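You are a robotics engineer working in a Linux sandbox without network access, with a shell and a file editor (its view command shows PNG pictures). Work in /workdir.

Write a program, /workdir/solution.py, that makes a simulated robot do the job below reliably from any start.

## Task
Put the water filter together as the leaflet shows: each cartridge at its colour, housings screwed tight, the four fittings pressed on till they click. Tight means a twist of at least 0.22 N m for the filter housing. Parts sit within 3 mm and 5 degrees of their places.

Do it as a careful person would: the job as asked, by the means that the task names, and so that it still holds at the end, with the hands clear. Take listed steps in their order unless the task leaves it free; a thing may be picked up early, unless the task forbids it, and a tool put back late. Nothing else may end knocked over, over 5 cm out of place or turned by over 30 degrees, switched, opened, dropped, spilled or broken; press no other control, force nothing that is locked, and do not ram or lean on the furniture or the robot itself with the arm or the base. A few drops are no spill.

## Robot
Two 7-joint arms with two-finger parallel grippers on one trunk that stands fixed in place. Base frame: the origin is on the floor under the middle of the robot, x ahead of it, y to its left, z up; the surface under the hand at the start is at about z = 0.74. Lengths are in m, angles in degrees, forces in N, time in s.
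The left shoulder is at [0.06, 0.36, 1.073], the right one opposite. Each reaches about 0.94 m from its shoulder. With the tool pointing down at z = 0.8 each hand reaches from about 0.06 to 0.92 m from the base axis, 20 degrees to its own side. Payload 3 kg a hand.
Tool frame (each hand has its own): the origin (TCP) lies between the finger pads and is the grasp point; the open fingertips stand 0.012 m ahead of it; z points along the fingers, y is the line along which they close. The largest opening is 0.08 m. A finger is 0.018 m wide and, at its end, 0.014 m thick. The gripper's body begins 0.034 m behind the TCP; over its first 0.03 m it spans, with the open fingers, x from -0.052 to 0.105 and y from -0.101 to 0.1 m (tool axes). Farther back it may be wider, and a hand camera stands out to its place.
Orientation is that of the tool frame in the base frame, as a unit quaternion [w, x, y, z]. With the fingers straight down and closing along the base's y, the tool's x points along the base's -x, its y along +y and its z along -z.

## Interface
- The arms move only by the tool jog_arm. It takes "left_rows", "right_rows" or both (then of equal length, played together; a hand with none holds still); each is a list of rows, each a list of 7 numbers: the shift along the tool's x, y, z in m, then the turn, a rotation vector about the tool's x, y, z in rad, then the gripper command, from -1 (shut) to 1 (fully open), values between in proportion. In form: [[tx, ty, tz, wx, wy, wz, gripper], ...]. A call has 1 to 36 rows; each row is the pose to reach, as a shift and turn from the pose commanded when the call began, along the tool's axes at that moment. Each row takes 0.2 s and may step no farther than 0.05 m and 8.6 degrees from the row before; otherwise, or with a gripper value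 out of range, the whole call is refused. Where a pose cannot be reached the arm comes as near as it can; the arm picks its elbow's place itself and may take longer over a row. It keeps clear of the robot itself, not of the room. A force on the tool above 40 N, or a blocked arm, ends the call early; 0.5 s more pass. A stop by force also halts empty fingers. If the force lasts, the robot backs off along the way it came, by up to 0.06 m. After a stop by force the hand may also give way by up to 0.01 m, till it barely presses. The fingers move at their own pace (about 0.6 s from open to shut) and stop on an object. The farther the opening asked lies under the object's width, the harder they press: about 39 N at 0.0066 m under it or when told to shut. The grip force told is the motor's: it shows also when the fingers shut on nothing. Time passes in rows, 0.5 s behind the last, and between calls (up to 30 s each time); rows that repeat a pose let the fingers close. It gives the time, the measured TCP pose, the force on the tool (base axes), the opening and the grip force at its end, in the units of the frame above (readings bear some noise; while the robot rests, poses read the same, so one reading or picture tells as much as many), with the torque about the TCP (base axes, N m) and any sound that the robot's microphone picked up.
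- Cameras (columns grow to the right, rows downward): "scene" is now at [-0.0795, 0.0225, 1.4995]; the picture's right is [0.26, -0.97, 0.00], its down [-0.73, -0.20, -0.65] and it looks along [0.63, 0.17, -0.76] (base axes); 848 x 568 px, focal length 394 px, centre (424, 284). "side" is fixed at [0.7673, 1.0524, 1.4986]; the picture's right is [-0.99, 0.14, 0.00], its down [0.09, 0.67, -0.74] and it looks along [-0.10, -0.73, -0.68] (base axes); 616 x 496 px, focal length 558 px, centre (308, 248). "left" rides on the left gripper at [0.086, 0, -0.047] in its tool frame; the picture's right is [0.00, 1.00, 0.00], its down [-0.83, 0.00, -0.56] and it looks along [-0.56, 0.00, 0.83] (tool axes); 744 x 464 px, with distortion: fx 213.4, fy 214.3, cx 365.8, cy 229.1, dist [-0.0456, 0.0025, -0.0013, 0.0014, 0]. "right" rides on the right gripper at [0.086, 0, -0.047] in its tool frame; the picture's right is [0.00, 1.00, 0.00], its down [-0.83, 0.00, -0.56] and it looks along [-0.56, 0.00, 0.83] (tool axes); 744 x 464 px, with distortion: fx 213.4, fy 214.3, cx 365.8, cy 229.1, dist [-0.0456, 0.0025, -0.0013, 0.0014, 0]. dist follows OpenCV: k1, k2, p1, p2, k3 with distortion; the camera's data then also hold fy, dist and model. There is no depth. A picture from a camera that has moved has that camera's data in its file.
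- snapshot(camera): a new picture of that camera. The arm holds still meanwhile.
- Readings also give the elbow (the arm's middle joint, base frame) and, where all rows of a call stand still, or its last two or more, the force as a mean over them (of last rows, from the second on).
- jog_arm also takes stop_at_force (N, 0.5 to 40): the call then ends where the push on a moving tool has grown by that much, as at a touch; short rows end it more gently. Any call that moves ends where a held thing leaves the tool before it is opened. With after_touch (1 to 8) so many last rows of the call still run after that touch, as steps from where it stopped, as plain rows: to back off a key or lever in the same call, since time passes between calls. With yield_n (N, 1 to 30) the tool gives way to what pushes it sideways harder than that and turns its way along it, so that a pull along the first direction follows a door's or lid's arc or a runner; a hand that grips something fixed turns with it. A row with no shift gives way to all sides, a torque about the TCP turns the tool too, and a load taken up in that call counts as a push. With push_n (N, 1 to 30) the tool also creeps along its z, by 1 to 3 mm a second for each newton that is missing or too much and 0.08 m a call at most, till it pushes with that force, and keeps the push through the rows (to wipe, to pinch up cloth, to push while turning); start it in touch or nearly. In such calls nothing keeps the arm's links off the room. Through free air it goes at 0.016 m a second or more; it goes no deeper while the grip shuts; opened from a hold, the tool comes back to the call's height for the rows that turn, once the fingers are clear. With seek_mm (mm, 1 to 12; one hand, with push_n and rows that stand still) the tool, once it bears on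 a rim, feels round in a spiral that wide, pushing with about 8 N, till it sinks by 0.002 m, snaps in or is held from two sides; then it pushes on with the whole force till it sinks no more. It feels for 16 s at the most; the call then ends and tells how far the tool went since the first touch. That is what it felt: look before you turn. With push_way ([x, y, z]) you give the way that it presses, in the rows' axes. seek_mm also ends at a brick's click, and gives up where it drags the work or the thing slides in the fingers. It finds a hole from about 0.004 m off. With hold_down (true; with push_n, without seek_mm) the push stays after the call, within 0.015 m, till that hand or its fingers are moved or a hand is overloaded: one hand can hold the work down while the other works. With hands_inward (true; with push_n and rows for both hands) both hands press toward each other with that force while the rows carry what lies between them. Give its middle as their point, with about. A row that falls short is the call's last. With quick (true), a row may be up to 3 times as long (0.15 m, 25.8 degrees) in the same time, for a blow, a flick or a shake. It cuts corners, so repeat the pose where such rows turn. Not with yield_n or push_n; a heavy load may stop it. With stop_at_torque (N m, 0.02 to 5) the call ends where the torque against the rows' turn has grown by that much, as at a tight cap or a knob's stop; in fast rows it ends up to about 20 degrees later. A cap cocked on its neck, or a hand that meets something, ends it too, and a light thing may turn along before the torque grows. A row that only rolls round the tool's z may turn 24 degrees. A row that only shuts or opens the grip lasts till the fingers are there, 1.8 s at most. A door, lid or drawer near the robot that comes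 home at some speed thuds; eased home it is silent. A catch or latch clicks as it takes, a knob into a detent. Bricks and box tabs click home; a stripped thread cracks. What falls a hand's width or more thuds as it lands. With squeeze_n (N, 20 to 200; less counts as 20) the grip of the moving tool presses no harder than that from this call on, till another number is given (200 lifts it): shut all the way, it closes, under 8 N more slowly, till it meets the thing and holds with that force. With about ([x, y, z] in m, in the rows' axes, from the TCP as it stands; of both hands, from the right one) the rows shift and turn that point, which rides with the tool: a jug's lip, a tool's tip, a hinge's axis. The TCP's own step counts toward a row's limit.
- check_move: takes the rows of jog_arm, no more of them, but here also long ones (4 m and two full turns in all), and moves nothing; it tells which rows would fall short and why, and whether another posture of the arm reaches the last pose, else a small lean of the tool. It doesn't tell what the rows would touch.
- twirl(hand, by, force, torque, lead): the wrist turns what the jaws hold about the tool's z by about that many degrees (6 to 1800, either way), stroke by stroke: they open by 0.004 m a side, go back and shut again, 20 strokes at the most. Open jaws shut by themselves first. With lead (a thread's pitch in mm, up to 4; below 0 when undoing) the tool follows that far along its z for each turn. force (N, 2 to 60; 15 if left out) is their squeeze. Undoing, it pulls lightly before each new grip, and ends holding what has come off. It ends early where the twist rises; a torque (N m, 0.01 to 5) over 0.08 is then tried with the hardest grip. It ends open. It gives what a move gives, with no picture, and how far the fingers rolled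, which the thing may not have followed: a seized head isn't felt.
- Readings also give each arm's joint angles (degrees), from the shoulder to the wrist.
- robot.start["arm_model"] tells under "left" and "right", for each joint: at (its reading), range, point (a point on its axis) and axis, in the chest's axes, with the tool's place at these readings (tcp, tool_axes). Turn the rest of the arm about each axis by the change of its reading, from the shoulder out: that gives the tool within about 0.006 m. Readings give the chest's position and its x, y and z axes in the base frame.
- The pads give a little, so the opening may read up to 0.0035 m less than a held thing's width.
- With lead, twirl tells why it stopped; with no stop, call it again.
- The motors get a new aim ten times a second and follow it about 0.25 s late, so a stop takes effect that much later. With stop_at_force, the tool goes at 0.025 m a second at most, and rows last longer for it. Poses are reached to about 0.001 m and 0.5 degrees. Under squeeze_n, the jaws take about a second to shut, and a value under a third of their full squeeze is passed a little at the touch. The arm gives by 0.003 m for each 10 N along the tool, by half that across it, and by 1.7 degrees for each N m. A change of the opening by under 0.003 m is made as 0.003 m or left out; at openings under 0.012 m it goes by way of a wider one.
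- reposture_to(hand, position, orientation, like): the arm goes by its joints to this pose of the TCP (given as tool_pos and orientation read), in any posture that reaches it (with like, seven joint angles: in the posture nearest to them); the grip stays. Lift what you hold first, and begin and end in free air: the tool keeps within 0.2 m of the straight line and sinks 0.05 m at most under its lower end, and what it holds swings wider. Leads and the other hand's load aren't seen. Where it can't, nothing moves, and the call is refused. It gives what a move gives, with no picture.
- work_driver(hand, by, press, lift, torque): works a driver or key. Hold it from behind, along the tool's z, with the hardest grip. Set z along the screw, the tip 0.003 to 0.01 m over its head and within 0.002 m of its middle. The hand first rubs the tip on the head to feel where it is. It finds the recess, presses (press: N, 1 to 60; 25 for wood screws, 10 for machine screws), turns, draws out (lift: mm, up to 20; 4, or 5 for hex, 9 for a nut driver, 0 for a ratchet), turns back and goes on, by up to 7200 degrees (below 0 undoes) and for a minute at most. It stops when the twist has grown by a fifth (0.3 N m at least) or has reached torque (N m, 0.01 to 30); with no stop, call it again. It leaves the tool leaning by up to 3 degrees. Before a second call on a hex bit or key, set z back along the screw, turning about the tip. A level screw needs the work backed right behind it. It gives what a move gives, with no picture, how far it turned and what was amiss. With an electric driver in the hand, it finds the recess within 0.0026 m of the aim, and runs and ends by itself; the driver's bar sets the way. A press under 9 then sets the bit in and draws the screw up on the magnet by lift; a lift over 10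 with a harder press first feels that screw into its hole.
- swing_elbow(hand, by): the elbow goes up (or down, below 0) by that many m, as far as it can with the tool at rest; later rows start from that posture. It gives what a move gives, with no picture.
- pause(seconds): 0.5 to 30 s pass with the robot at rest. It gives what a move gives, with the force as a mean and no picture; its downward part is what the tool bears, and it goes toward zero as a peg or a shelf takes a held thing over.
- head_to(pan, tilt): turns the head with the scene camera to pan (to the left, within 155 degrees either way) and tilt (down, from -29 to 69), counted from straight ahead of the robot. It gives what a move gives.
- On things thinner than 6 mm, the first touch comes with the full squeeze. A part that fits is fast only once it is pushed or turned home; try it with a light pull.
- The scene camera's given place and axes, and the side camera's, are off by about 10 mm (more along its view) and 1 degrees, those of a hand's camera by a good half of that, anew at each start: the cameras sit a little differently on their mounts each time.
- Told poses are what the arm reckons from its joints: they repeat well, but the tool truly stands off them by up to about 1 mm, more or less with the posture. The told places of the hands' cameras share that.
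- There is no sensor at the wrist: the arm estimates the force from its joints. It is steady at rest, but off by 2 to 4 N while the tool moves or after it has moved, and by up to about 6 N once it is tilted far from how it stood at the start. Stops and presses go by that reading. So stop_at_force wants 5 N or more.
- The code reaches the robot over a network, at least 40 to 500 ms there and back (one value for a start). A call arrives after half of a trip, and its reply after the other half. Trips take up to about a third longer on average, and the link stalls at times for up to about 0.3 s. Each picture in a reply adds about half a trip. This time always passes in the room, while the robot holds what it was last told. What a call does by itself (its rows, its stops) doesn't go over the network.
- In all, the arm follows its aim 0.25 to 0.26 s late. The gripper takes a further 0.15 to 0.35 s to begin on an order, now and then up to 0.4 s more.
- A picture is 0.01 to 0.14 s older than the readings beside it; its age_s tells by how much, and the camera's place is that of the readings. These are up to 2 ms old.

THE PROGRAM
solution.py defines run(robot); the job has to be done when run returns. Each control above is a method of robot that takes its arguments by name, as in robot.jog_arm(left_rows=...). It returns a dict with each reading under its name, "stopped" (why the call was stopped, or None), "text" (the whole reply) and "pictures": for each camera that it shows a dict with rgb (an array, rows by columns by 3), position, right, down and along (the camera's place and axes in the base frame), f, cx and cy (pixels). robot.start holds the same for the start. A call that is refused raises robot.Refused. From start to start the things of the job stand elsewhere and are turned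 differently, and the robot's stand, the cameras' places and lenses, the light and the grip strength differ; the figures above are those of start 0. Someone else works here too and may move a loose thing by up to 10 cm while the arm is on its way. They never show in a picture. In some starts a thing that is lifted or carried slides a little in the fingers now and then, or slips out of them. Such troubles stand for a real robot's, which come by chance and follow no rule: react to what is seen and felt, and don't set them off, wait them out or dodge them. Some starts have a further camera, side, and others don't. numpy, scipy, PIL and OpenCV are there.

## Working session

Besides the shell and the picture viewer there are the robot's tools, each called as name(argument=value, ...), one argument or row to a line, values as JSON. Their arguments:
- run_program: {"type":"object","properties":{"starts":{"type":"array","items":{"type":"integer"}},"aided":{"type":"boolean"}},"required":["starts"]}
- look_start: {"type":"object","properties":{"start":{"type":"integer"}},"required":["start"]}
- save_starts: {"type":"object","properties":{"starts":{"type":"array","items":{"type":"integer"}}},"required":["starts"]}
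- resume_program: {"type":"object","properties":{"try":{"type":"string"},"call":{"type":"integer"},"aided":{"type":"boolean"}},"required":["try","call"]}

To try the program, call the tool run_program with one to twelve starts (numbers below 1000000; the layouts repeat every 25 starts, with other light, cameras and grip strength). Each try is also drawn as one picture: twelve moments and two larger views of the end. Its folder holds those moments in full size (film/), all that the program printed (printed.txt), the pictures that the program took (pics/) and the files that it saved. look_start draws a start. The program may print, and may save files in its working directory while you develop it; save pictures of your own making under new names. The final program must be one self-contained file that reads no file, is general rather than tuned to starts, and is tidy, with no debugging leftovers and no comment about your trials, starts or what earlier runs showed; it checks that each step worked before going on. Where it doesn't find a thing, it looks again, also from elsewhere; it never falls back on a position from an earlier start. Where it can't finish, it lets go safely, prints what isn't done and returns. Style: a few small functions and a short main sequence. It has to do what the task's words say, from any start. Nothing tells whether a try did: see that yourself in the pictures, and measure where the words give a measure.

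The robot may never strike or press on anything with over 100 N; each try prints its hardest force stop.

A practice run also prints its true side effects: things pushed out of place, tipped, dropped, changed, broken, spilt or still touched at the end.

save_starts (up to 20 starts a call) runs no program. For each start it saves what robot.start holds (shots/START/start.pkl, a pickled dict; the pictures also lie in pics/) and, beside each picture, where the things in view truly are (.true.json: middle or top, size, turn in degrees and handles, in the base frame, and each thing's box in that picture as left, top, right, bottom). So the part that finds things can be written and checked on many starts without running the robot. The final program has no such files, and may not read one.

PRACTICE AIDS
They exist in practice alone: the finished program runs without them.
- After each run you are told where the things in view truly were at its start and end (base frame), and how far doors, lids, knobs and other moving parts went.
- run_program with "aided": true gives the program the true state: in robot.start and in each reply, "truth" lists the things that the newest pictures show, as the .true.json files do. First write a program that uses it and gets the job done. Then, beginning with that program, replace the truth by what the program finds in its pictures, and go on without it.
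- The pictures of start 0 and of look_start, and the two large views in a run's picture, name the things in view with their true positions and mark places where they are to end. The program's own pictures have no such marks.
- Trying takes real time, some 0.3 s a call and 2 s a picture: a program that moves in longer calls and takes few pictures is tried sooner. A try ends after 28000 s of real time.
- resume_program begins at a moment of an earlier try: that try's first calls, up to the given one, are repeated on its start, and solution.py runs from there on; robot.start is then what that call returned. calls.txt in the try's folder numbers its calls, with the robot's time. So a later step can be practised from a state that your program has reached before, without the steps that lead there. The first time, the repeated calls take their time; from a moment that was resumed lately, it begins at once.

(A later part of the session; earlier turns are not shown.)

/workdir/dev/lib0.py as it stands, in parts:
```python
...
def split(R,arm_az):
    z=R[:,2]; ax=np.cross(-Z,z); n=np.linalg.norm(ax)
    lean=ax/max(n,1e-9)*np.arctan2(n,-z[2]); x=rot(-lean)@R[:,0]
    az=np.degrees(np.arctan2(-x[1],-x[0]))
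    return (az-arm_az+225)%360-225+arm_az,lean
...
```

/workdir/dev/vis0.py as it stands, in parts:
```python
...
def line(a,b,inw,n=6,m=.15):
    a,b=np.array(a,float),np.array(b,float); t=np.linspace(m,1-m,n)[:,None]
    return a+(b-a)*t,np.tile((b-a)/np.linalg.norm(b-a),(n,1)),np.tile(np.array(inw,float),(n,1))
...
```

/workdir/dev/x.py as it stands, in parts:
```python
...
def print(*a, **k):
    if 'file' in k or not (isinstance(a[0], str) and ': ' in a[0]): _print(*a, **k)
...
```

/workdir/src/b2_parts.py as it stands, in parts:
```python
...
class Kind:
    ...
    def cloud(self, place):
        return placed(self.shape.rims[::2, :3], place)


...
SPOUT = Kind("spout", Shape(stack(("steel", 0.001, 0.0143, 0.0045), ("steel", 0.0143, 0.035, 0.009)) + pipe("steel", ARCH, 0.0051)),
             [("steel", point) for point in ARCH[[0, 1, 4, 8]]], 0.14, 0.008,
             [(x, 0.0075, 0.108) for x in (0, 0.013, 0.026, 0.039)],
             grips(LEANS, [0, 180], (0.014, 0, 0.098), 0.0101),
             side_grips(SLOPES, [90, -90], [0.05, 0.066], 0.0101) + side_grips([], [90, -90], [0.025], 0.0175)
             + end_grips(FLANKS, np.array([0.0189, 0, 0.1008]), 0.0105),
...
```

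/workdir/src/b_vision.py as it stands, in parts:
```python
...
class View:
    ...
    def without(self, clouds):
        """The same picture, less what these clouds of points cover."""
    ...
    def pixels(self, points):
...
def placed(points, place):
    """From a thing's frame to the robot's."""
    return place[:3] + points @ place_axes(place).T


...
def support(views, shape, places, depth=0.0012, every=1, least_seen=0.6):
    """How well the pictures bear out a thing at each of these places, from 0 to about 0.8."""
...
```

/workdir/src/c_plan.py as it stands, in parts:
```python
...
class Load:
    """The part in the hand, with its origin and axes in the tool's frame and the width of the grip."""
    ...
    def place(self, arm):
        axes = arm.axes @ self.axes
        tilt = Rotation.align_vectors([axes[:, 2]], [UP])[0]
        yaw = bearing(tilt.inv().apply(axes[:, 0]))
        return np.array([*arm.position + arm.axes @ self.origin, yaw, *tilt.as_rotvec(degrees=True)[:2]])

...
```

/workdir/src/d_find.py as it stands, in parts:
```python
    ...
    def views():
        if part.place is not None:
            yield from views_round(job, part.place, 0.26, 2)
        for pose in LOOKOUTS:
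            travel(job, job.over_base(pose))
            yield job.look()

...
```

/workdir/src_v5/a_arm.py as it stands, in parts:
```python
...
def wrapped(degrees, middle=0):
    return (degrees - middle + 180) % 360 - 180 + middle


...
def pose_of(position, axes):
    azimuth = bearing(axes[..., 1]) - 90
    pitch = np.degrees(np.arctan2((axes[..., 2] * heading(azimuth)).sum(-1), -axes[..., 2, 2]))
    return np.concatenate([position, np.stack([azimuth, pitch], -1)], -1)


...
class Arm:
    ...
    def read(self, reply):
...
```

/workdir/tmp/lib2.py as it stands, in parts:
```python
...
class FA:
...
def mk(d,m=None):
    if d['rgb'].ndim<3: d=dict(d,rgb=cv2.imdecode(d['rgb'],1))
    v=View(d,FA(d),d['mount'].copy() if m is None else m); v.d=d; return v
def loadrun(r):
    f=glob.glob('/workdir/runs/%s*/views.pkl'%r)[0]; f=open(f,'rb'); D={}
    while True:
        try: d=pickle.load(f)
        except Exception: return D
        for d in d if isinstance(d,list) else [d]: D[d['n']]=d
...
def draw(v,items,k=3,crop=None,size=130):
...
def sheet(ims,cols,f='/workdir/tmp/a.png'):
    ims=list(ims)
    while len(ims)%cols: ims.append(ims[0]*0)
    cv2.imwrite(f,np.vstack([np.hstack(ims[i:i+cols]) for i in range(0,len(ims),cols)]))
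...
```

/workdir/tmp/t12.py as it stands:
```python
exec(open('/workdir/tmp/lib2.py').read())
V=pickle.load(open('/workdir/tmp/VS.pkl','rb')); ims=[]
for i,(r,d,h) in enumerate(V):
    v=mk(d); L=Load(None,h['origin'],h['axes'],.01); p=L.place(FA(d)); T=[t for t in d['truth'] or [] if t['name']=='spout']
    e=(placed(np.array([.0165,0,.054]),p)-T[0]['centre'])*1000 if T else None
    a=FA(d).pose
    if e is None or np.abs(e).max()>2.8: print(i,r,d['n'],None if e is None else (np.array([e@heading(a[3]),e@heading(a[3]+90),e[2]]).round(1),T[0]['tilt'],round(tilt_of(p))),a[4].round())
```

View /workdir/tmp/a.png

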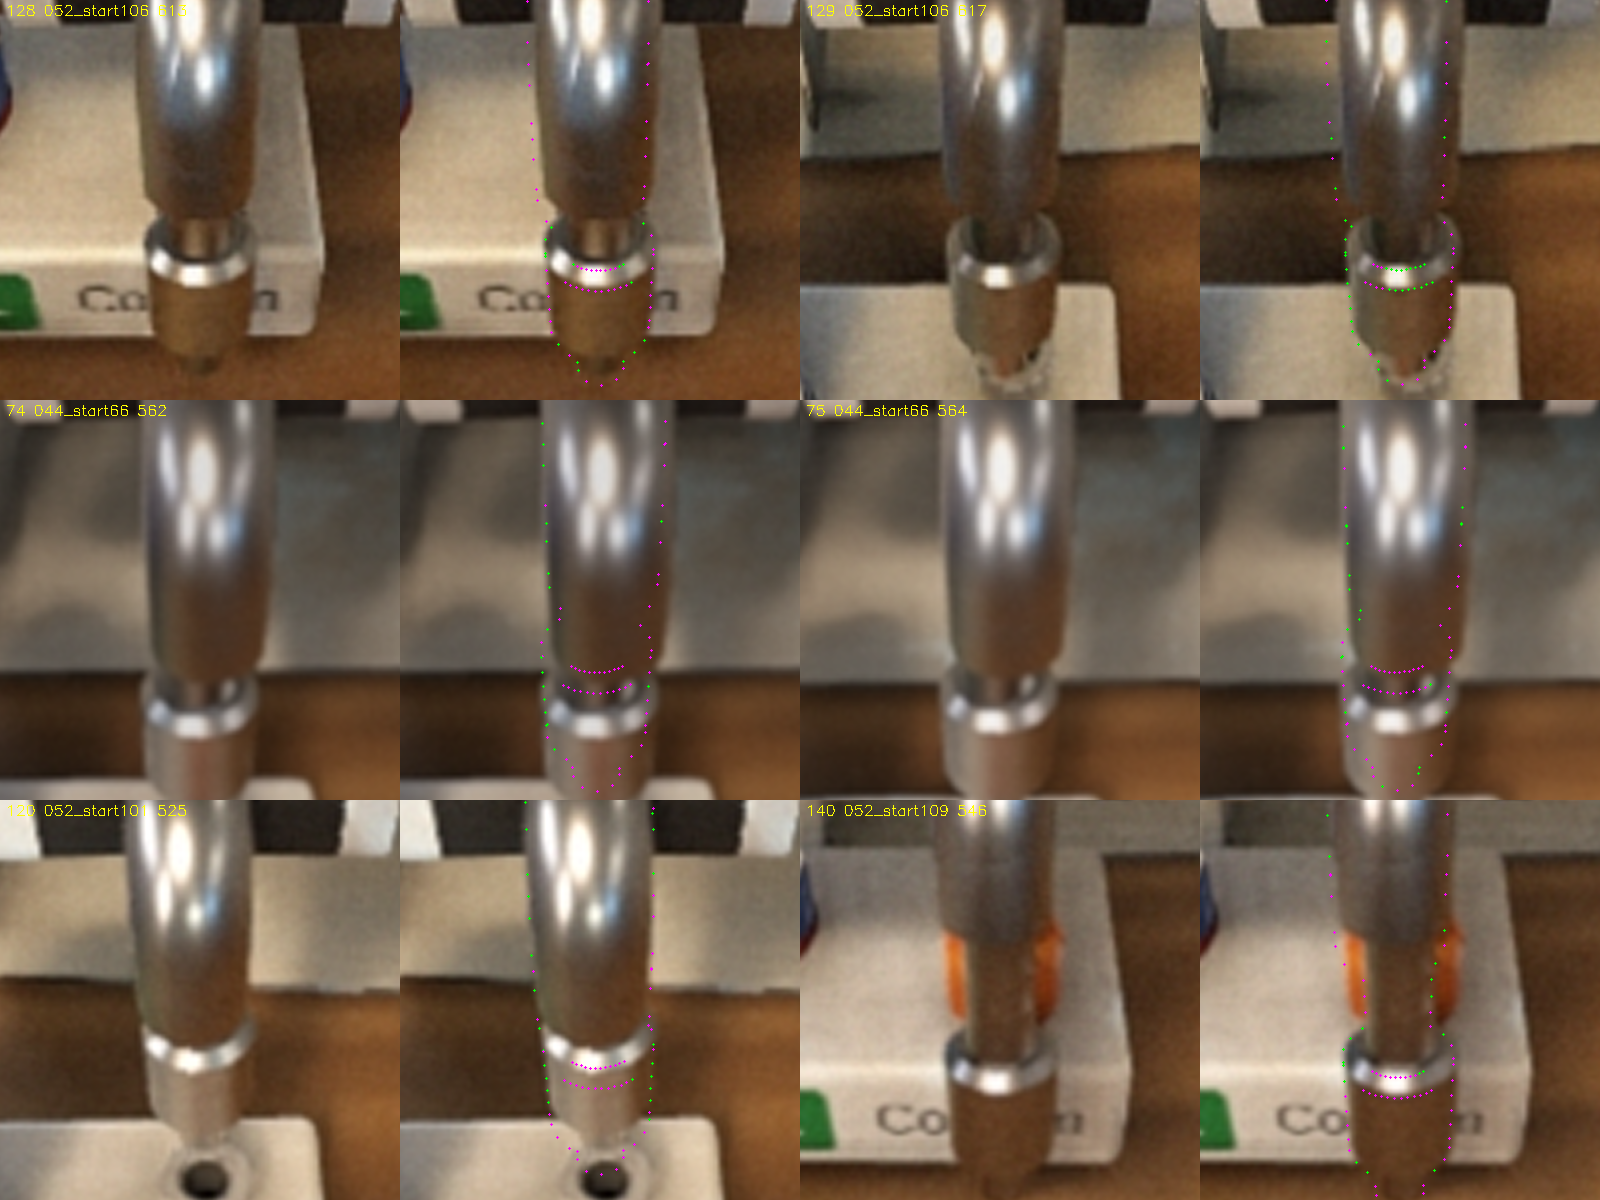

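```bash
cd /workdir; python tmp/t12.py; grep -h -A12 '"name": "spout"' shots/0/pics/*side*.true.json | head -30; cat > tmp/t14.py <<'E'
exec(open('/workdir/tmp/lib2.py').read())
V=pickle.load(open('/workdir/tmp/VS.pkl','rb'))
last=None
for i,(r,d,h) in enumerate(V):
    if r!=last: print(); print(r,end=': ')
    last=r
    L=Load(None,h['origin'],h['axes'],.01); p=L.place(FA(d)); a=FA(d).pose
    print('%d(%d,%d)'%(i,a[4].round(),round(wrapped(a[3]-p[3]))),end=' ')
E
python tmp/t14.py
```

```text
0 032_start14 748 (array([-0.7, -2.3,  2.9]), 2, 0) 20.0
2 032_start21 791 (array([-2.3, -2.9, -1.7]), 5, 0) -0.0
3 032_start21 794 (array([-3. , -2.8, -1.6]), 5, 0) 0.0
4 037_start0 513 (array([-3.8,  0.1, -0. ]), 3, 0) 15.0
14 038_start27 1225 (array([-17.7,   6.3, -12.2]), 12, 0) -5.0
15 038_start27 1228 (array([-24.8,   6.5, -17. ]), 8, 0) -5.0
16 038_start27 1230 (array([-24.2,   6.8, -17.2]), 8, 0) -5.0
17 038_start27 1232 (array([-23.9,   6.4, -16.6]), 8, 0) -5.0
18 038_start27 1234 (array([-24.5,   6.7, -16.5]), 8, 0) -5.0
19 038_start27 1236 (array([-24.4,   6.8, -16.4]), 8, 0) -5.0
20 038_start27 1271 (array([-24.4,   4.4, -10.7]), 1, 0) -0.0
21 038_start27 1275 (array([-36.9,   2. ,  -6.5]), 6, 14) -14.0
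22 038_start27 1277 (array([-37.1,   3.4,  -6.6]), 6, 14) -14.0
23 038_start27 1279 (array([-37.2,   2.9,  -7.2]), 6, 14) -14.0
24 038_start27 1281 (array([-37. ,   2.2,  -6.6]), 6, 14) -14.0
25 038_start27 1283 (array([-37.1,   2. ,  -6.9]), 6, 14) -14.0
26 038_start27 1312 (array([-20. ,   5.7, -10.5]), 0, 0) -0.0
27 038_start27 1316 (array([-19.7,   3.2,  -8.1]), 7, 0) -0.0
28 038_start27 1318 (array([-19.9,   3.4,  -8.5]), 7, 0) 0.0
29 038_start27 1320 (array([-20.5,   3.2,  -8.2]), 7, 0) 0.0
30 038_start27 1322 (array([-20.6,   3.8,  -8.3]), 7, 0) 0.0
31 038_start27 1324 (array([-20.7,   4. ,  -8.3]), 7, 1) 0.0
32 038_start27 1353 (array([-15.1,   3.7,  -5.4]), 0, 1) -0.0
33 038_start27 1357 (array([-17.8,   2.3,  -0.9]), 5, 1) 0.0
34 038_start27 1359 (array([-17.3,   2.3,  -0.7]), 5, 0) -0.0
35 038_start27 1361 (array([-17.6,   2.5,  -0.6]), 5, 0) 0.0
36 038_start27 1364 (array([-26.7,   2.2,   2. ]), 4, 12) -12.0
37 038_start27 1366 (array([-27. ,   2.2,   2.8]), 4, 12) -12.0
38 038_start27 1392 (array([-15.1,   4.2,  -5.8]), 0, 1) -0.0
39 038_start27 1396 (array([-16. ,   2.9,  -5.7]), 6, 1) -0.0
40 038_start27 1399 (array([-28.1,   2.3,  -0.2]), 6, 19) -19.0
41 038_start27 1402 (array([-31. ,   1.6,   0.2]), 4, 19) -19.0
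42 038_start27 1404 (array([-31.6,   2.5,  -0.1]), 4, 19) -19.0
43 038_start27 1406 (array([-31.7,   2.2,   0.3]), 4, 19) -19.0
44 038_start27 1435 (array([-19.7,   5.1, -10.6]), 0, 1) -1.0
45 038_start27 1439 (array([-19.9,   3.7,  -7.8]), 7, 0) -0.0
46 038_start27 1442 (array([-35.5,   2.2,  -0.3]), 6, 22) -22.0
47 038_start27 1444 (array([-36. ,   2.5,  -1. ]), 6, 23) -23.0
48 038_start27 1446 (array([-36.3,   2.8,  -0.9]), 6, 23) -23.0
49 038_start27 1448 (array([-36.7,   2.1,  -0.2]), 6, 23) -23.0
50 038_start27 1477 (array([-20.1,   5.2, -11.6]), 0, 0) -0.0
51 038_start27 1481 (array([-20.8,   4. , -10.5]), 7, 1) -0.0
52 038_start27 1483 (array([-21.1,   3.9,  -9.8]), 7, 1) -0.0
53 038_start27 1485 (array([-21. ,   3.3, -10.6]), 7, 0) 0.0
54 038_start27 1487 (array([-21.2,   3.4, -10.6]), 7, 0) 0.0
55 038_start27 1489 (array([-21.2,   3.4, -10.6]), 7, 0) 0.0
57 038_start35 1111 (array([-3.7, -0.5,  2.2]), 1, 0) 0.0
58 038_start35 1114 (array([-3.7,  0.6,  1.3]), 1, 0) 0.0
59 038_start35 1116 (array([-3.6,  1.4,  1.7]), 3, 3) -3.0
63 038_start42 944 (array([-3.9, -0.7, -0.2]), 4, 0) -5.0
64 038_start42 947 (array([-3.6, -0.9, -0.1]), 4, 0) -5.0
74 044_start66 562 (array([ 6.9, -0.6,  3.2]), 1, 1) 6.0
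75 044_start66 564 (array([6.5, 0.2, 3.1]), 1, 1) 6.0
85 044_start72 627 (array([ 6.5,  4. , -4.1]), 12, 3) -3.0
86 044_start72 630 (array([ 6.9,  3.5, -4. ]), 12, 2) -2.0
87 044_start72 638 (array([ 8. ,  5.6, -5.9]), 15, 2) -2.0
88 044_start72 641 (array([ 7.1,  5. , -7.3]), 26, 14) -14.0
89 044_start72 649 (array([ 9.1,  6.8, -9.7]), 30, 14) -14.0
90 044_start72 652 (array([ 8.2,  6.3, -9.3]), 29, 14) -14.0
117 052_start100 640 None 15.0
118 052_start100 644 None 15.0
119 052_start101 521 None -0.0
120 052_start101 525 None -2.0
121 052_start101 527 None -4.0
122 052_start102 586 None -0.0
123 052_start102 590 None -1.0
124 052_start103 534 None 0.0
125 052_start103 538 None 0.0
126 052_start105 513 None -0.0
127 052_start105 517 None -2.0
128 052_start106 613 None 5.0
129 052_start106 617 None -9.0
130 052_start106 628 None -9.0
131 052_start106 631 None -3.0
132 052_start106 642 None -3.0
133 052_start106 646 None -5.0
134 052_start106 657 None -5.0
135 052_start106 660 None -7.0
136 052_start107 635 None -0.0
137 052_start107 639 None 0.0
138 052_start108 579 None -0.0
139 052_start108 583 None -0.0
140 052_start109 546 None 10.0
141 052_start109 550 None 10.0
142 052_start90 686 None -0.0
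143 052_start90 690 None -0.0
144 052_start93 543 None 5.0
145 052_start93 547 None 5.0
{"time_s": 0.0, "things": [{"name": "filter base", "centre": [0.675, 0.276, 0.765], "size": [0.37, 0.096, 0.05], "yaw": -139.0, "tilt": 0, "foot_top_z": [0.74, 0.79], "box": [211, 192, 376, 323]}, {"name": "housing seal", "centre": [0.612, 0.443, 0.758], "size": [0.057, 0.057, 0.004], "yaw": -133.0, "tilt": 0, "foot_top_z": [0.756, 0.761], "box": [332, 301, 364, 327]}, {"name": "sediment cartridge", "centre": [0.839, 0.479, 0.785], "size": [0.038, 0.038, 0.09], "yaw": -147.0, "tilt": 0, "foot_top_z": [0.74, 0.83], "box": [199, 307, 229, 360]}, {"name": "housing seal", "centre": [0.558, 0.384, 0.758], "size": [0.057, 0.057, 0.004], "yaw": -133.0, "tilt": 0, "foot_top_z": [0.756, 0.761], "box": [356, 274, 387, 298]}, {"name": "carbon cartridge", "centre": [0.915, 0.525, 0.785], "size": [0.038, 0.038, 0.09], "yaw": -112.0, "tilt": 0, "foot_top_z": [0.74, 0.83], "box": [147, 335, 182, 389]}, {"name": "housing seal", "centre": [0.503, 0.326, 0.758], "size": [0.057, 0.057, 0.004], "yaw": -133.0, "tilt": 0, "foot_top_z": [0.756, 0.761], "box": [378, 250, 408, 272]}, {"name": "mineral cartridge", "centre": [0.89, 0.431, 0.785], "size": [0.038, 0.038, 0.09], "yaw": -127.0, "tilt": 0, "foot_top_z": [0.74, 0.83], "box": [167, 288, 198, 340]}, {"name": "filter housing", "centre": [0.52, 0.078, 0.794], "size": [0.057, 0.057, 0.108], "yaw": -131.0, "tilt": 0, "foot_top_z": [0.74, 0.848], "box": [345, 145, 373, 198]}, {"name": "filter housing", "centre": [0.423, 0.189, 0.794], "size": [0.057, 0.057, 0.108], "yaw": -155.0, "tilt": 0, "foot_top_z": [0.74, 0.848], "box": [400, 172, 433, 227]}, {"name": "filter housing", "centre": [0.355, 0.102, 0.794], "size": [0.057, 0.057, 0.108], "yaw": -108.0, "tilt":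 0, "foot_top_z": [0.74, 0.848], "box": [421, 146, 452, 199]}, {"name": "spout", "centre": [0.856, 0.651, 0.801], "size": [0.019, 0.053, 0.106], "yaw": -144.0, "tilt": 3, "foot_top_z": [0.747, 0.855], "box": [188, 402, 212, 438]}, {"name": "tap knob", "centre": [0.734, 0.538, 0.758], "size": [0.025, 0.025, 0.019], "yaw": -144.0, "tilt": 0, "foot_top_z": [0.748, 0.767], "box": [275, 358, 291, 377]}, {"name": "inlet elbow", "centre": [0.816, 0.605, 0.766], "size": [0.018, 0.029, 0.036], "yaw": -144.0, "tilt": 0, "foot_top_z": [0.749, 0.784], "box": [223, 394, 242, 414]}, {"name": "drain stopper", "centre": [0.775, 0.568, 0.762], "size": [0.018, 0.018, 0.026], "yaw": -144.0, "tilt": 0, "foot_top_z": [0.748, 0.775], "box": [252, 375, 265, 389]}, {"name": "feeder leaflet", "centre": [0.651, -0.015, 0.873], "size": [0.42, 0.193, 0.265], "yaw": 45.0, "tilt": 0, "foot_top_z": [0.74, 1.005], "box": [219, 36, 377, 235]}, {"name": "seal board", "centre": [0.558, 0.384, 0.749], "size": [0.23, 0.07, 0.018], "yaw": -133.0, "tilt": 0, "foot_top_z": [0.74, 0.758], "box": [320, 248, 416, 341]}]}

032_start14: 0(20,180) 1(20,180) 
032_start21: 2(0,180) 3(0,180) 
037_start0: 4(15,-180) 5(15,180) 
037_start23: 6(0,180) 7(0,180) 
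037_start30: 8(0,-180) 9(0,-180) 
037_start7: 10(0,-180) 11(0,-180) 
038_start27: 12(0,-180) 13(0,180) 14(-5,180) 15(-5,180) 16(-5,180) 17(-5,180) 18(-5,180) 19(-5,-180) 20(0,-180) 21(-14,-180) 22(-14,180) 23(-14,180) 24(-14,180) 25(-14,180) 26(0,180) 27(0,-180) 28(0,180) 29(0,-180) 30(0,-180) 31(0,-180) 32(0,180) 33(0,180) 34(0,-180) 35(0,180) 36(-12,180) 37(-12,-180) 38(0,180) 39(0,-180) 40(-19,180) 41(-19,-180) 42(-19,180) 43(-19,180) 44(-1,180) 45(0,-180) 46(-22,180) 47(-23,-180) 48(-23,180) 49(-23,180) 50(0,-180) 51(0,180) 52(0,180) 53(0,-180) 54(0,-180) 55(0,-180) 
038_start33: 56(0,-180) 
038_start35: 57(0,-180) 58(0,-180) 59(-3,180) 
038_start37: 60(0,180) 61(-2,-180) 
038_start42: 62(0,180) 63(-5,-180) 64(-5,-180) 
044_start54: 65(5,-180) 66(4,180) 
044_start56: 67(5,180) 68(5,180) 
044_start58: 69(0,-180) 70(-3,-180) 
044_start63: 71(0,180) 72(-2,-180) 
044_start66: 73(5,-180) 74(6,-180) 75(6,180) 
044_start68: 76(5,-180) 77(5,180) 
044_start70: 78(0,180) 79(0,-180) 
044_start71: 80(0,-180) 81(0,-180) 
044_start72: 82(0,-180) 83(0,-180) 84(-3,-180) 85(-3,-180) 86(-2,180) 87(-2,-180) 88(-14,180) 89(-14,-180) 90(-14,180) 
044_start74: 91(0,-180) 92(0,-180) 
050_start75: 93(15,180) 94(15,-180) 
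050_start77: 95(0,180) 96(-2,180) 
050_start80: 97(0,-180) 98(0,-180) 99(-2,180) 
050_start83: 100(0,180) 101(0,180) 102(-2,-180) 
050_start84: 103(10,180) 104(8,-180) 
050_start86: 105(0,180) 106(0,180) 
051_start87: 107(0,-180) 108(-2,-180) 
051_start88: 109(0,180) 110(-1,180) 
051_start89: 111(5,180) 112(5,180) 
051_start96: 113(-5,180) 114(-5,-180) 
051_start98: 115(0,180) 116(0,-180) 
052_start100: 117(15,-180) 118(15,180) 
052_start101: 119(0,180) 120(-2,180) 121(-4,-180) 
052_start102: 122(0,-180) 123(-1,-180) 
052_start103: 124(0,-180) 125(0,-180) 
052_start105: 126(0,-180) 127(-2,-180) 
052_start106: 128(5,-180) 129(-9,180) 130(-9,-180) 131(-3,-180) 132(-3,-180) 133(-5,180) 134(-5,180) 135(-7,-180) 
052_start107: 136(0,-180) 137(0,-180) 
052_start108: 138(0,180) 139(0,180) 
052_start109: 140(10,-180) 141(10,-180) 
052_start90: 142(0,180) 143(0,180) 
052_start93: 144(5,180) 145(5,180) 
```

```bash
cd /workdir; cat > tmp/t15.py <<'E'
exec(open('/workdir/tmp/lib2.py').read())
V=pickle.load(open('/workdir/tmp/VS.pkl','rb')); ims=[]
for i in map(int,sys.argv[1:]):
    r,d,h=V[i]
    v=mk(d); L=Load(None,h['origin'],h['axes'],.01); p=L.place(FA(d))
    c=v.pixels(placed(np.array([0.005,0,.05]),p)).astype(int)
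    a=cv2.resize(v.rgb[130:330,c[0]-32:c[0]+32].astype(np.uint8)[::-1,::-1,::-1],None,fx=2.5,fy=2.5,interpolation=cv2.INTER_CUBIC)
    for q,col in (([.009,0,.0336],(0,255,0)),([.0378+.005,0,.0803],(0,0,255)),([.0045,0,.001],(255,0,0))):
        y=int((330-v.pixels(placed(np.array(q),p))[1])*2.5); cv2.line(a,(0,y),(20,y),col,1)
    cv2.putText(a,'%d'%(i),(5,15),0,.5,(0,255,255),1)
    ims+= [a]
sheet(ims,10)
E
python tmp/t15.py 0 3 4 7 9 57 63 66 70 73 74 77 84 85 94 96 101 104 108 114 118 119 120 123 127 128 130 132 134 139
```

```text
(no output)
```

View /workdir/tmp/a.png

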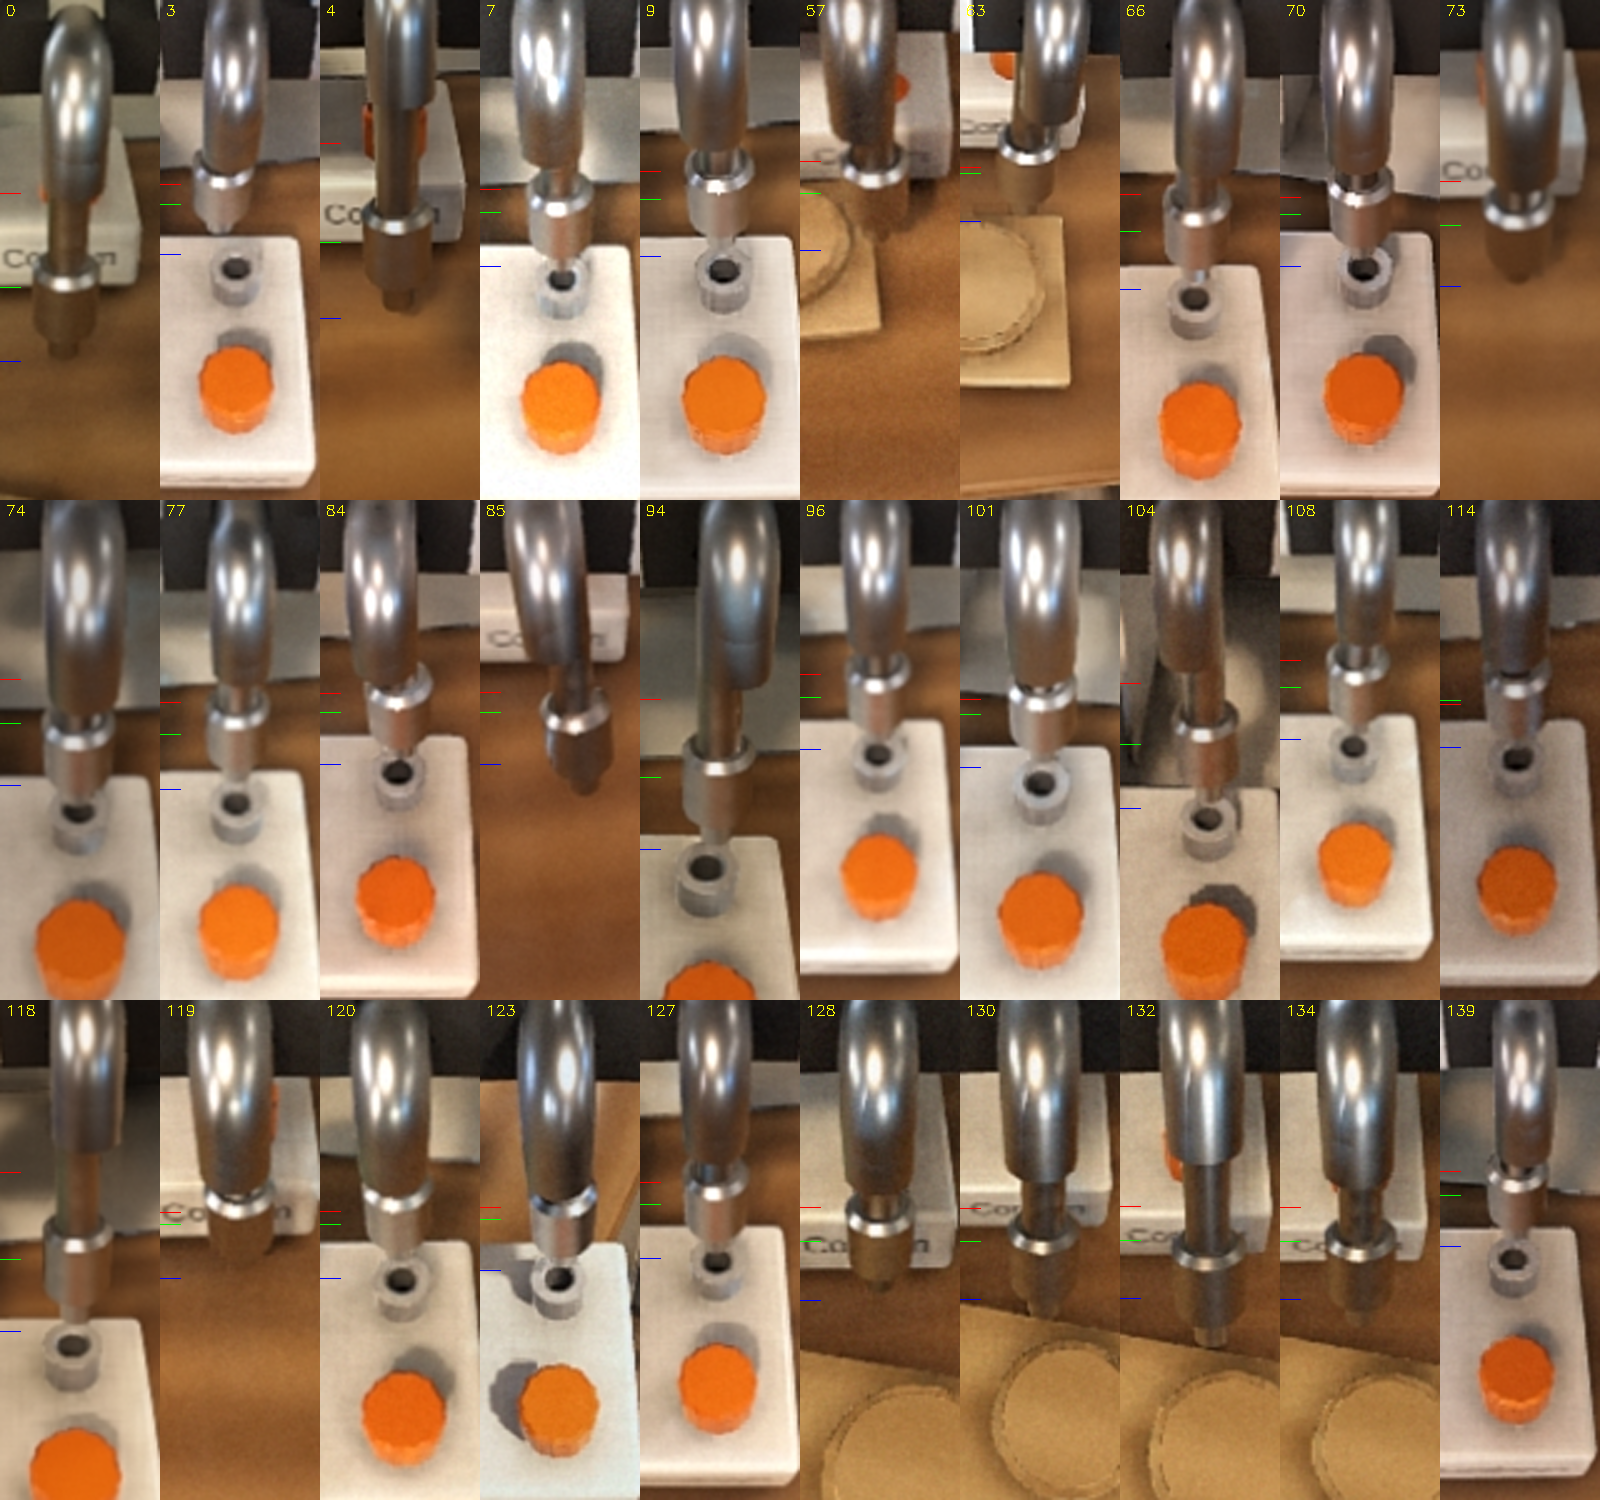

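```bash
cd /workdir; cat > tmp/t16.py <<'E'
exec(open('/workdir/tmp/lib2.py').read())
ims=[]
for a in sys.argv[1:]:
    r,ns,pl=a.split(':'); D=loadrun(r); p=np.array(eval(pl),float)
    for n in eval(ns):
        d=D[min(D,key=lambda k:abs(k-int(n)))]; v=mk(d); k=SPOUT
        v=v.without(v.fingers); print(r,d['n'],support([v],k.shape,p,least_seen=.4),pose_of(*d['tool']))
        ims.append(draw(v,[(k.shape,p)],2.5,k.cloud(p).mean(0),160))
sheet(ims,4)
E
python tmp/t16.py "052_start104:[681,683,685,690]:[0.6400,0.4850,0.7497,129,44,-78]" "052_start104:[718,720,722,727]:[0.4238,0.2321,0.7410,-28,-62,38]" "052_start106:[683,685,687,676]:[0.8174,0.6515,0.7466,200,81,46]" "052_start106:[707,709,711,717]:[0.7856,0.6222,0.7804,239,57,97]"
```

```text
052_start104 681 [0.399] [   0.5496    0.4753    0.9202 -110.2037    0.1596]
052_start104 681 [0.399] [   0.5496    0.4753    0.9202 -110.2037    0.1596]
052_start104 685 [0.5571] [ 0.5499  0.4755  0.9202 49.7984  0.1039]
052_start104 690 [0.5365] [ 0.6188  0.4729  0.8025 29.184  -0.0577]
052_start104 718 [0.3507] [   0.4566    0.3061    0.9202 -129.8416    0.    ]
052_start104 718 [0.3507] [   0.4566    0.3061    0.9202 -129.8416    0.    ]
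052_start104 722 [0.3535] [ 0.4564  0.3055  0.9202 29.7963 -0.2216]
052_start104 727 [0.2868] [  0.4473   0.2705   0.8088  60.0635 -32.8534]
052_start106 682 [0.4029] [ 0.6926  0.5656  0.9197 49.9022  0.0555]
052_start106 687 [0.3142] [   0.6924    0.5655    0.92   -110.2038    0.094 ]
052_start106 687 [0.3142] [   0.6924    0.5655    0.92   -110.2038    0.094 ]
052_start106 676 [0.4606] [  0.6783   0.6109   1.     -20.0359   0.0399]
052_start106 707 [0.3853] [ 0.6938  0.5623  0.9202 49.7984  0.0074]
052_start106 707 [0.3853] [ 0.6938  0.5623  0.9202 49.7984  0.0074]
052_start106 711 [0.1893] [   0.6931    0.5628    0.9199 -109.7901    0.1977]
052_start106 717 [0.1166] [  0.808    0.6084   0.8235 -30.2721  -1.9498]
```

View /workdir/tmp/a.png

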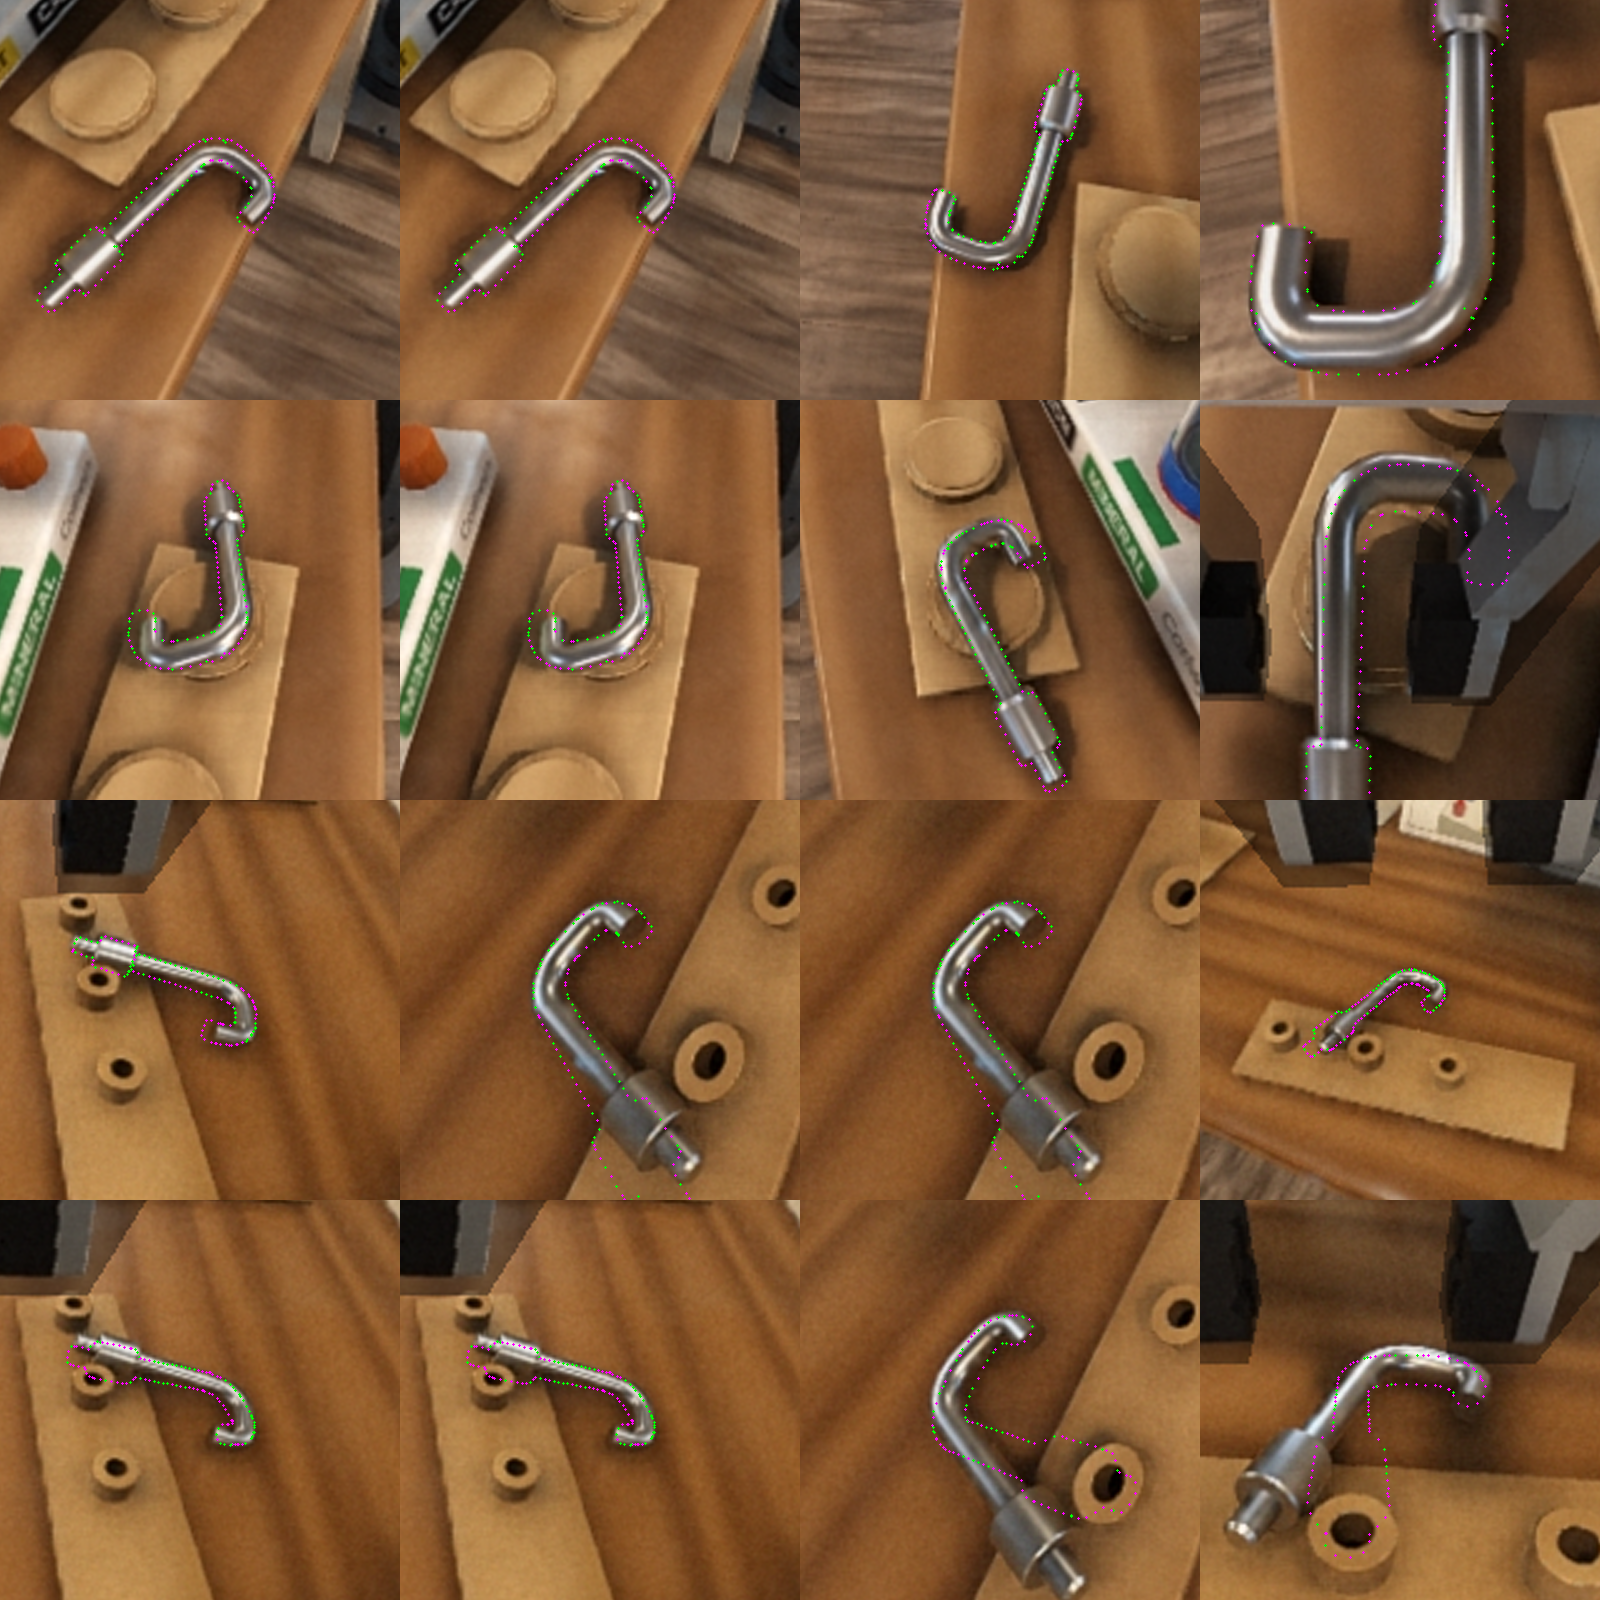

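```bash
cd /workdir; cat > tmp/t17.py <<'E'
exec(open('/workdir/tmp/lib2.py').read())
out=[]
for f in sorted(glob.glob('/workdir/runs/*/views.pkl')):
    r=f.split('/')[-2]
    if int(r[:3])<30: continue
    try: D=loadrun(r)
    except Exception as e: print(r,e); continue
    cur=None
    for n,d in D.items():
        T=[t for t in d.get('truth') or [] if t['name']=='spout']
        if T and T[0]['tilt']>45 and not d.get('held') and 'parts' in d:
            key=(r,tuple(np.round(T[0]['centre'],2)))
            if key!=cur: print(); print(r,T[0]['centre'],T[0]['tilt'],end=': '); cur=key
            print(n,end=' ')
            out.append((r,d,T[0]))
pickle.dump(out,open('/workdir/tmp/VL.pkl','wb')); print(len(out))
E
time python tmp/t17.py | cut -c1-200
```

```text
038_start33 [0.542, 0.206, 0.766] 98: 2360 2363 2366 2369 2373 2376 2379 2383 2386 2389 2393 2396 2399 2403 2406 2409 2412 2416 2419 2422 2426 2429 2432 2436 2439 2442 2446 2449 2452 2455 2459 2464 24
038_start35 [0.401, 0.146, 0.748] 94: 1193 1196 1199 1202 1206 1211 1214 1217 1220 1224 1227 1230 1234 1239 1242 1244 1247 1251 1254 1257 1260 1263 1267 1270 1273 1277 1282 1285 1288 1291 1295 1298 13
038_start40 [0.612, 0.494, 0.753] 100: 910 913 916 919 923 927 929 
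038_start40 [0.368, 0.091, 0.748] 94: 949 951 
044_start72 [0.816, 0.679, 0.753] 90: 664 667 669 672 676 681 684 687 690 694 699 702 705 708 712 717 720 723 726 730 735 738 741 744 748 753 756 759 762 766 771 774 777 780 784 789 
050_start78 [0.289, 0.376, 0.008] 94: 1342 1345 1348 1351 1355 1358 1361 1364 1367 1371 1374 1377 1381 1384 1387 1391 1394 1397 1400 1403 1407 1410 1413 1417 1420 1423 1427 1430 1433 1437 1441 1444 14
050_start79 [0.483, 0.344, 0.757] 94: 576 579 582 585 589 592 594 
050_start79 [0.486, 0.303, 0.761] 81: 611 614 617 621 
050_start79 [0.487, 0.336, 0.757] 81: 631 634 637 641 644 646 
050_start79 [0.474, 0.337, 0.757] 94: 681 684 687 693 697 700 703 707 710 712 724 727 730 733 737 740 743 747 750 753 756 759 762 765 768 772 
050_start79 [0.473, 0.33, 0.757] 94: 782 785 788 792 795 798 801 804 807 810 813 816 819 822 825 828 832 
050_start79 [0.471, 0.338, 0.755] 95: 842 845 848 852 
050_start81 [1.022, 0.796, 0.008] 94: 1153 1156 1159 1162 1166 1169 1172 1176 1179 1185 1189 1194 1197 1200 1203 1206 1210 1213 1216 1220 1223 1226 1229 1232 1236 1239 1242 1246 1249 1252 1256 1259 12
050_start82 [0.677, 0.45, 0.008] 94: 1379 1382 1385 1391 1395 1398 1401 1405 1408 1411 1415 1418 1421 1424 1428 1431 1434 1438 1441 1444 1448 1451 1454 1458 1461 1464 1467 1471 1474 1477 1481 1491 149
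050_start85 [0.282, 0.603, 0.008] 94: 805 808 811 814 818 821 824 828 832 835 838 842 845 848 852 855 858 862 865 868 872 875 878 881 885 888 891 895 905 908 911 915 918 921 924 928 931 934 938 941 94
051_start91 [0.627, 0.402, 0.756] 85: 604 607 610 613 617 
051_start91 [0.642, 0.386, 0.758] 82: 627 630 633 636 640 643 646 650 653 656 660 663 666 669 673 
051_start91 [0.652, 0.398, 0.752] 87: 683 686 689 692 696 
051_start91 [0.644, 0.416, 0.752] 86: 706 709 712 715 719 
051_start91 [0.604, 0.417, 0.752] 86: 729 732 735 738 742 
051_start91 [0.572, 0.441, 0.752] 85: 752 755 758 761 
051_start93 [0.741, 0.608, 0.754] 101: 661 664 667 670 674 677 680 684 687 690 694 697 700 706 710 713 716 720 723 726 730 733 736 740 743 746 749 753 763 766 769 772 777 780 783 786 790 793 797 800 8
051_start93 [0.619, 0.407, 0.765] 93: 859 862 865 869 873 875 
051_start94 [0.601, 0.442, 0.754] 101: 758 761 764 767 771 774 777 781 784 787 791 794 797 801 805 808 811 815 818 821 825 828 831 834 837 841 844 847 850 853 856 859 865 869 
051_start94 [0.606, 0.445, 0.754] 101: 879 882 885 888 892 
051_start94 [0.584, 0.468, 0.749] 95: 902 905 908 911 915 918 921 925 928 931 935 938 941 945 951 954 957 961 964 967 971 974 977 981 984 
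051_start95 [0.58, 0.159, 0.748] 94: 784 787 790 793 797 801 803 
051_start95 [0.571, 0.164, 0.748] 94: 813 816 819 822 826 829 831 835 838 841 845 849 851 
051_start95 [0.821, -0.076, 0.752] 97: 874 877 880 883 887 891 894 897 900 903 906 909 913 925 928 931 934 938 941 944 948 951 954 958 961 964 968 971 974 977 981 984 
051_start96 [0.476, 0.325, 0.753] 84: 700 703 706 709 713 716 719 723 726 729 733 736 739 742 746 749 752 756 759 762 765 769 772 774 
051_start96 [0.566, 0.37, 0.766] 93: 796 799 802 806 809 812 816 819 822 826 830 832 
051_start97 [0.595, 0.453, 0.754] 101: 567 570 573 576 580 583 586 590 593 596 600 603 606 609 613 616 619 623 626 629 632 636 639 642 646 649 652 656 659 662 666 677 680 683 686 690 
051_start97 [0.604, 0.433, 0.752] 95: 700 703 706 709 713 
051_start97 [0.642, 0.417, 0.752] 92: 723 726 729 732 736 
051_start97 [0.626, 0.414, 0.752] 95: 746 749 752 755 759 763 766 769 772 775 925
real	0m7.578s
user	0m2.987s
sys	0m4.228s
```

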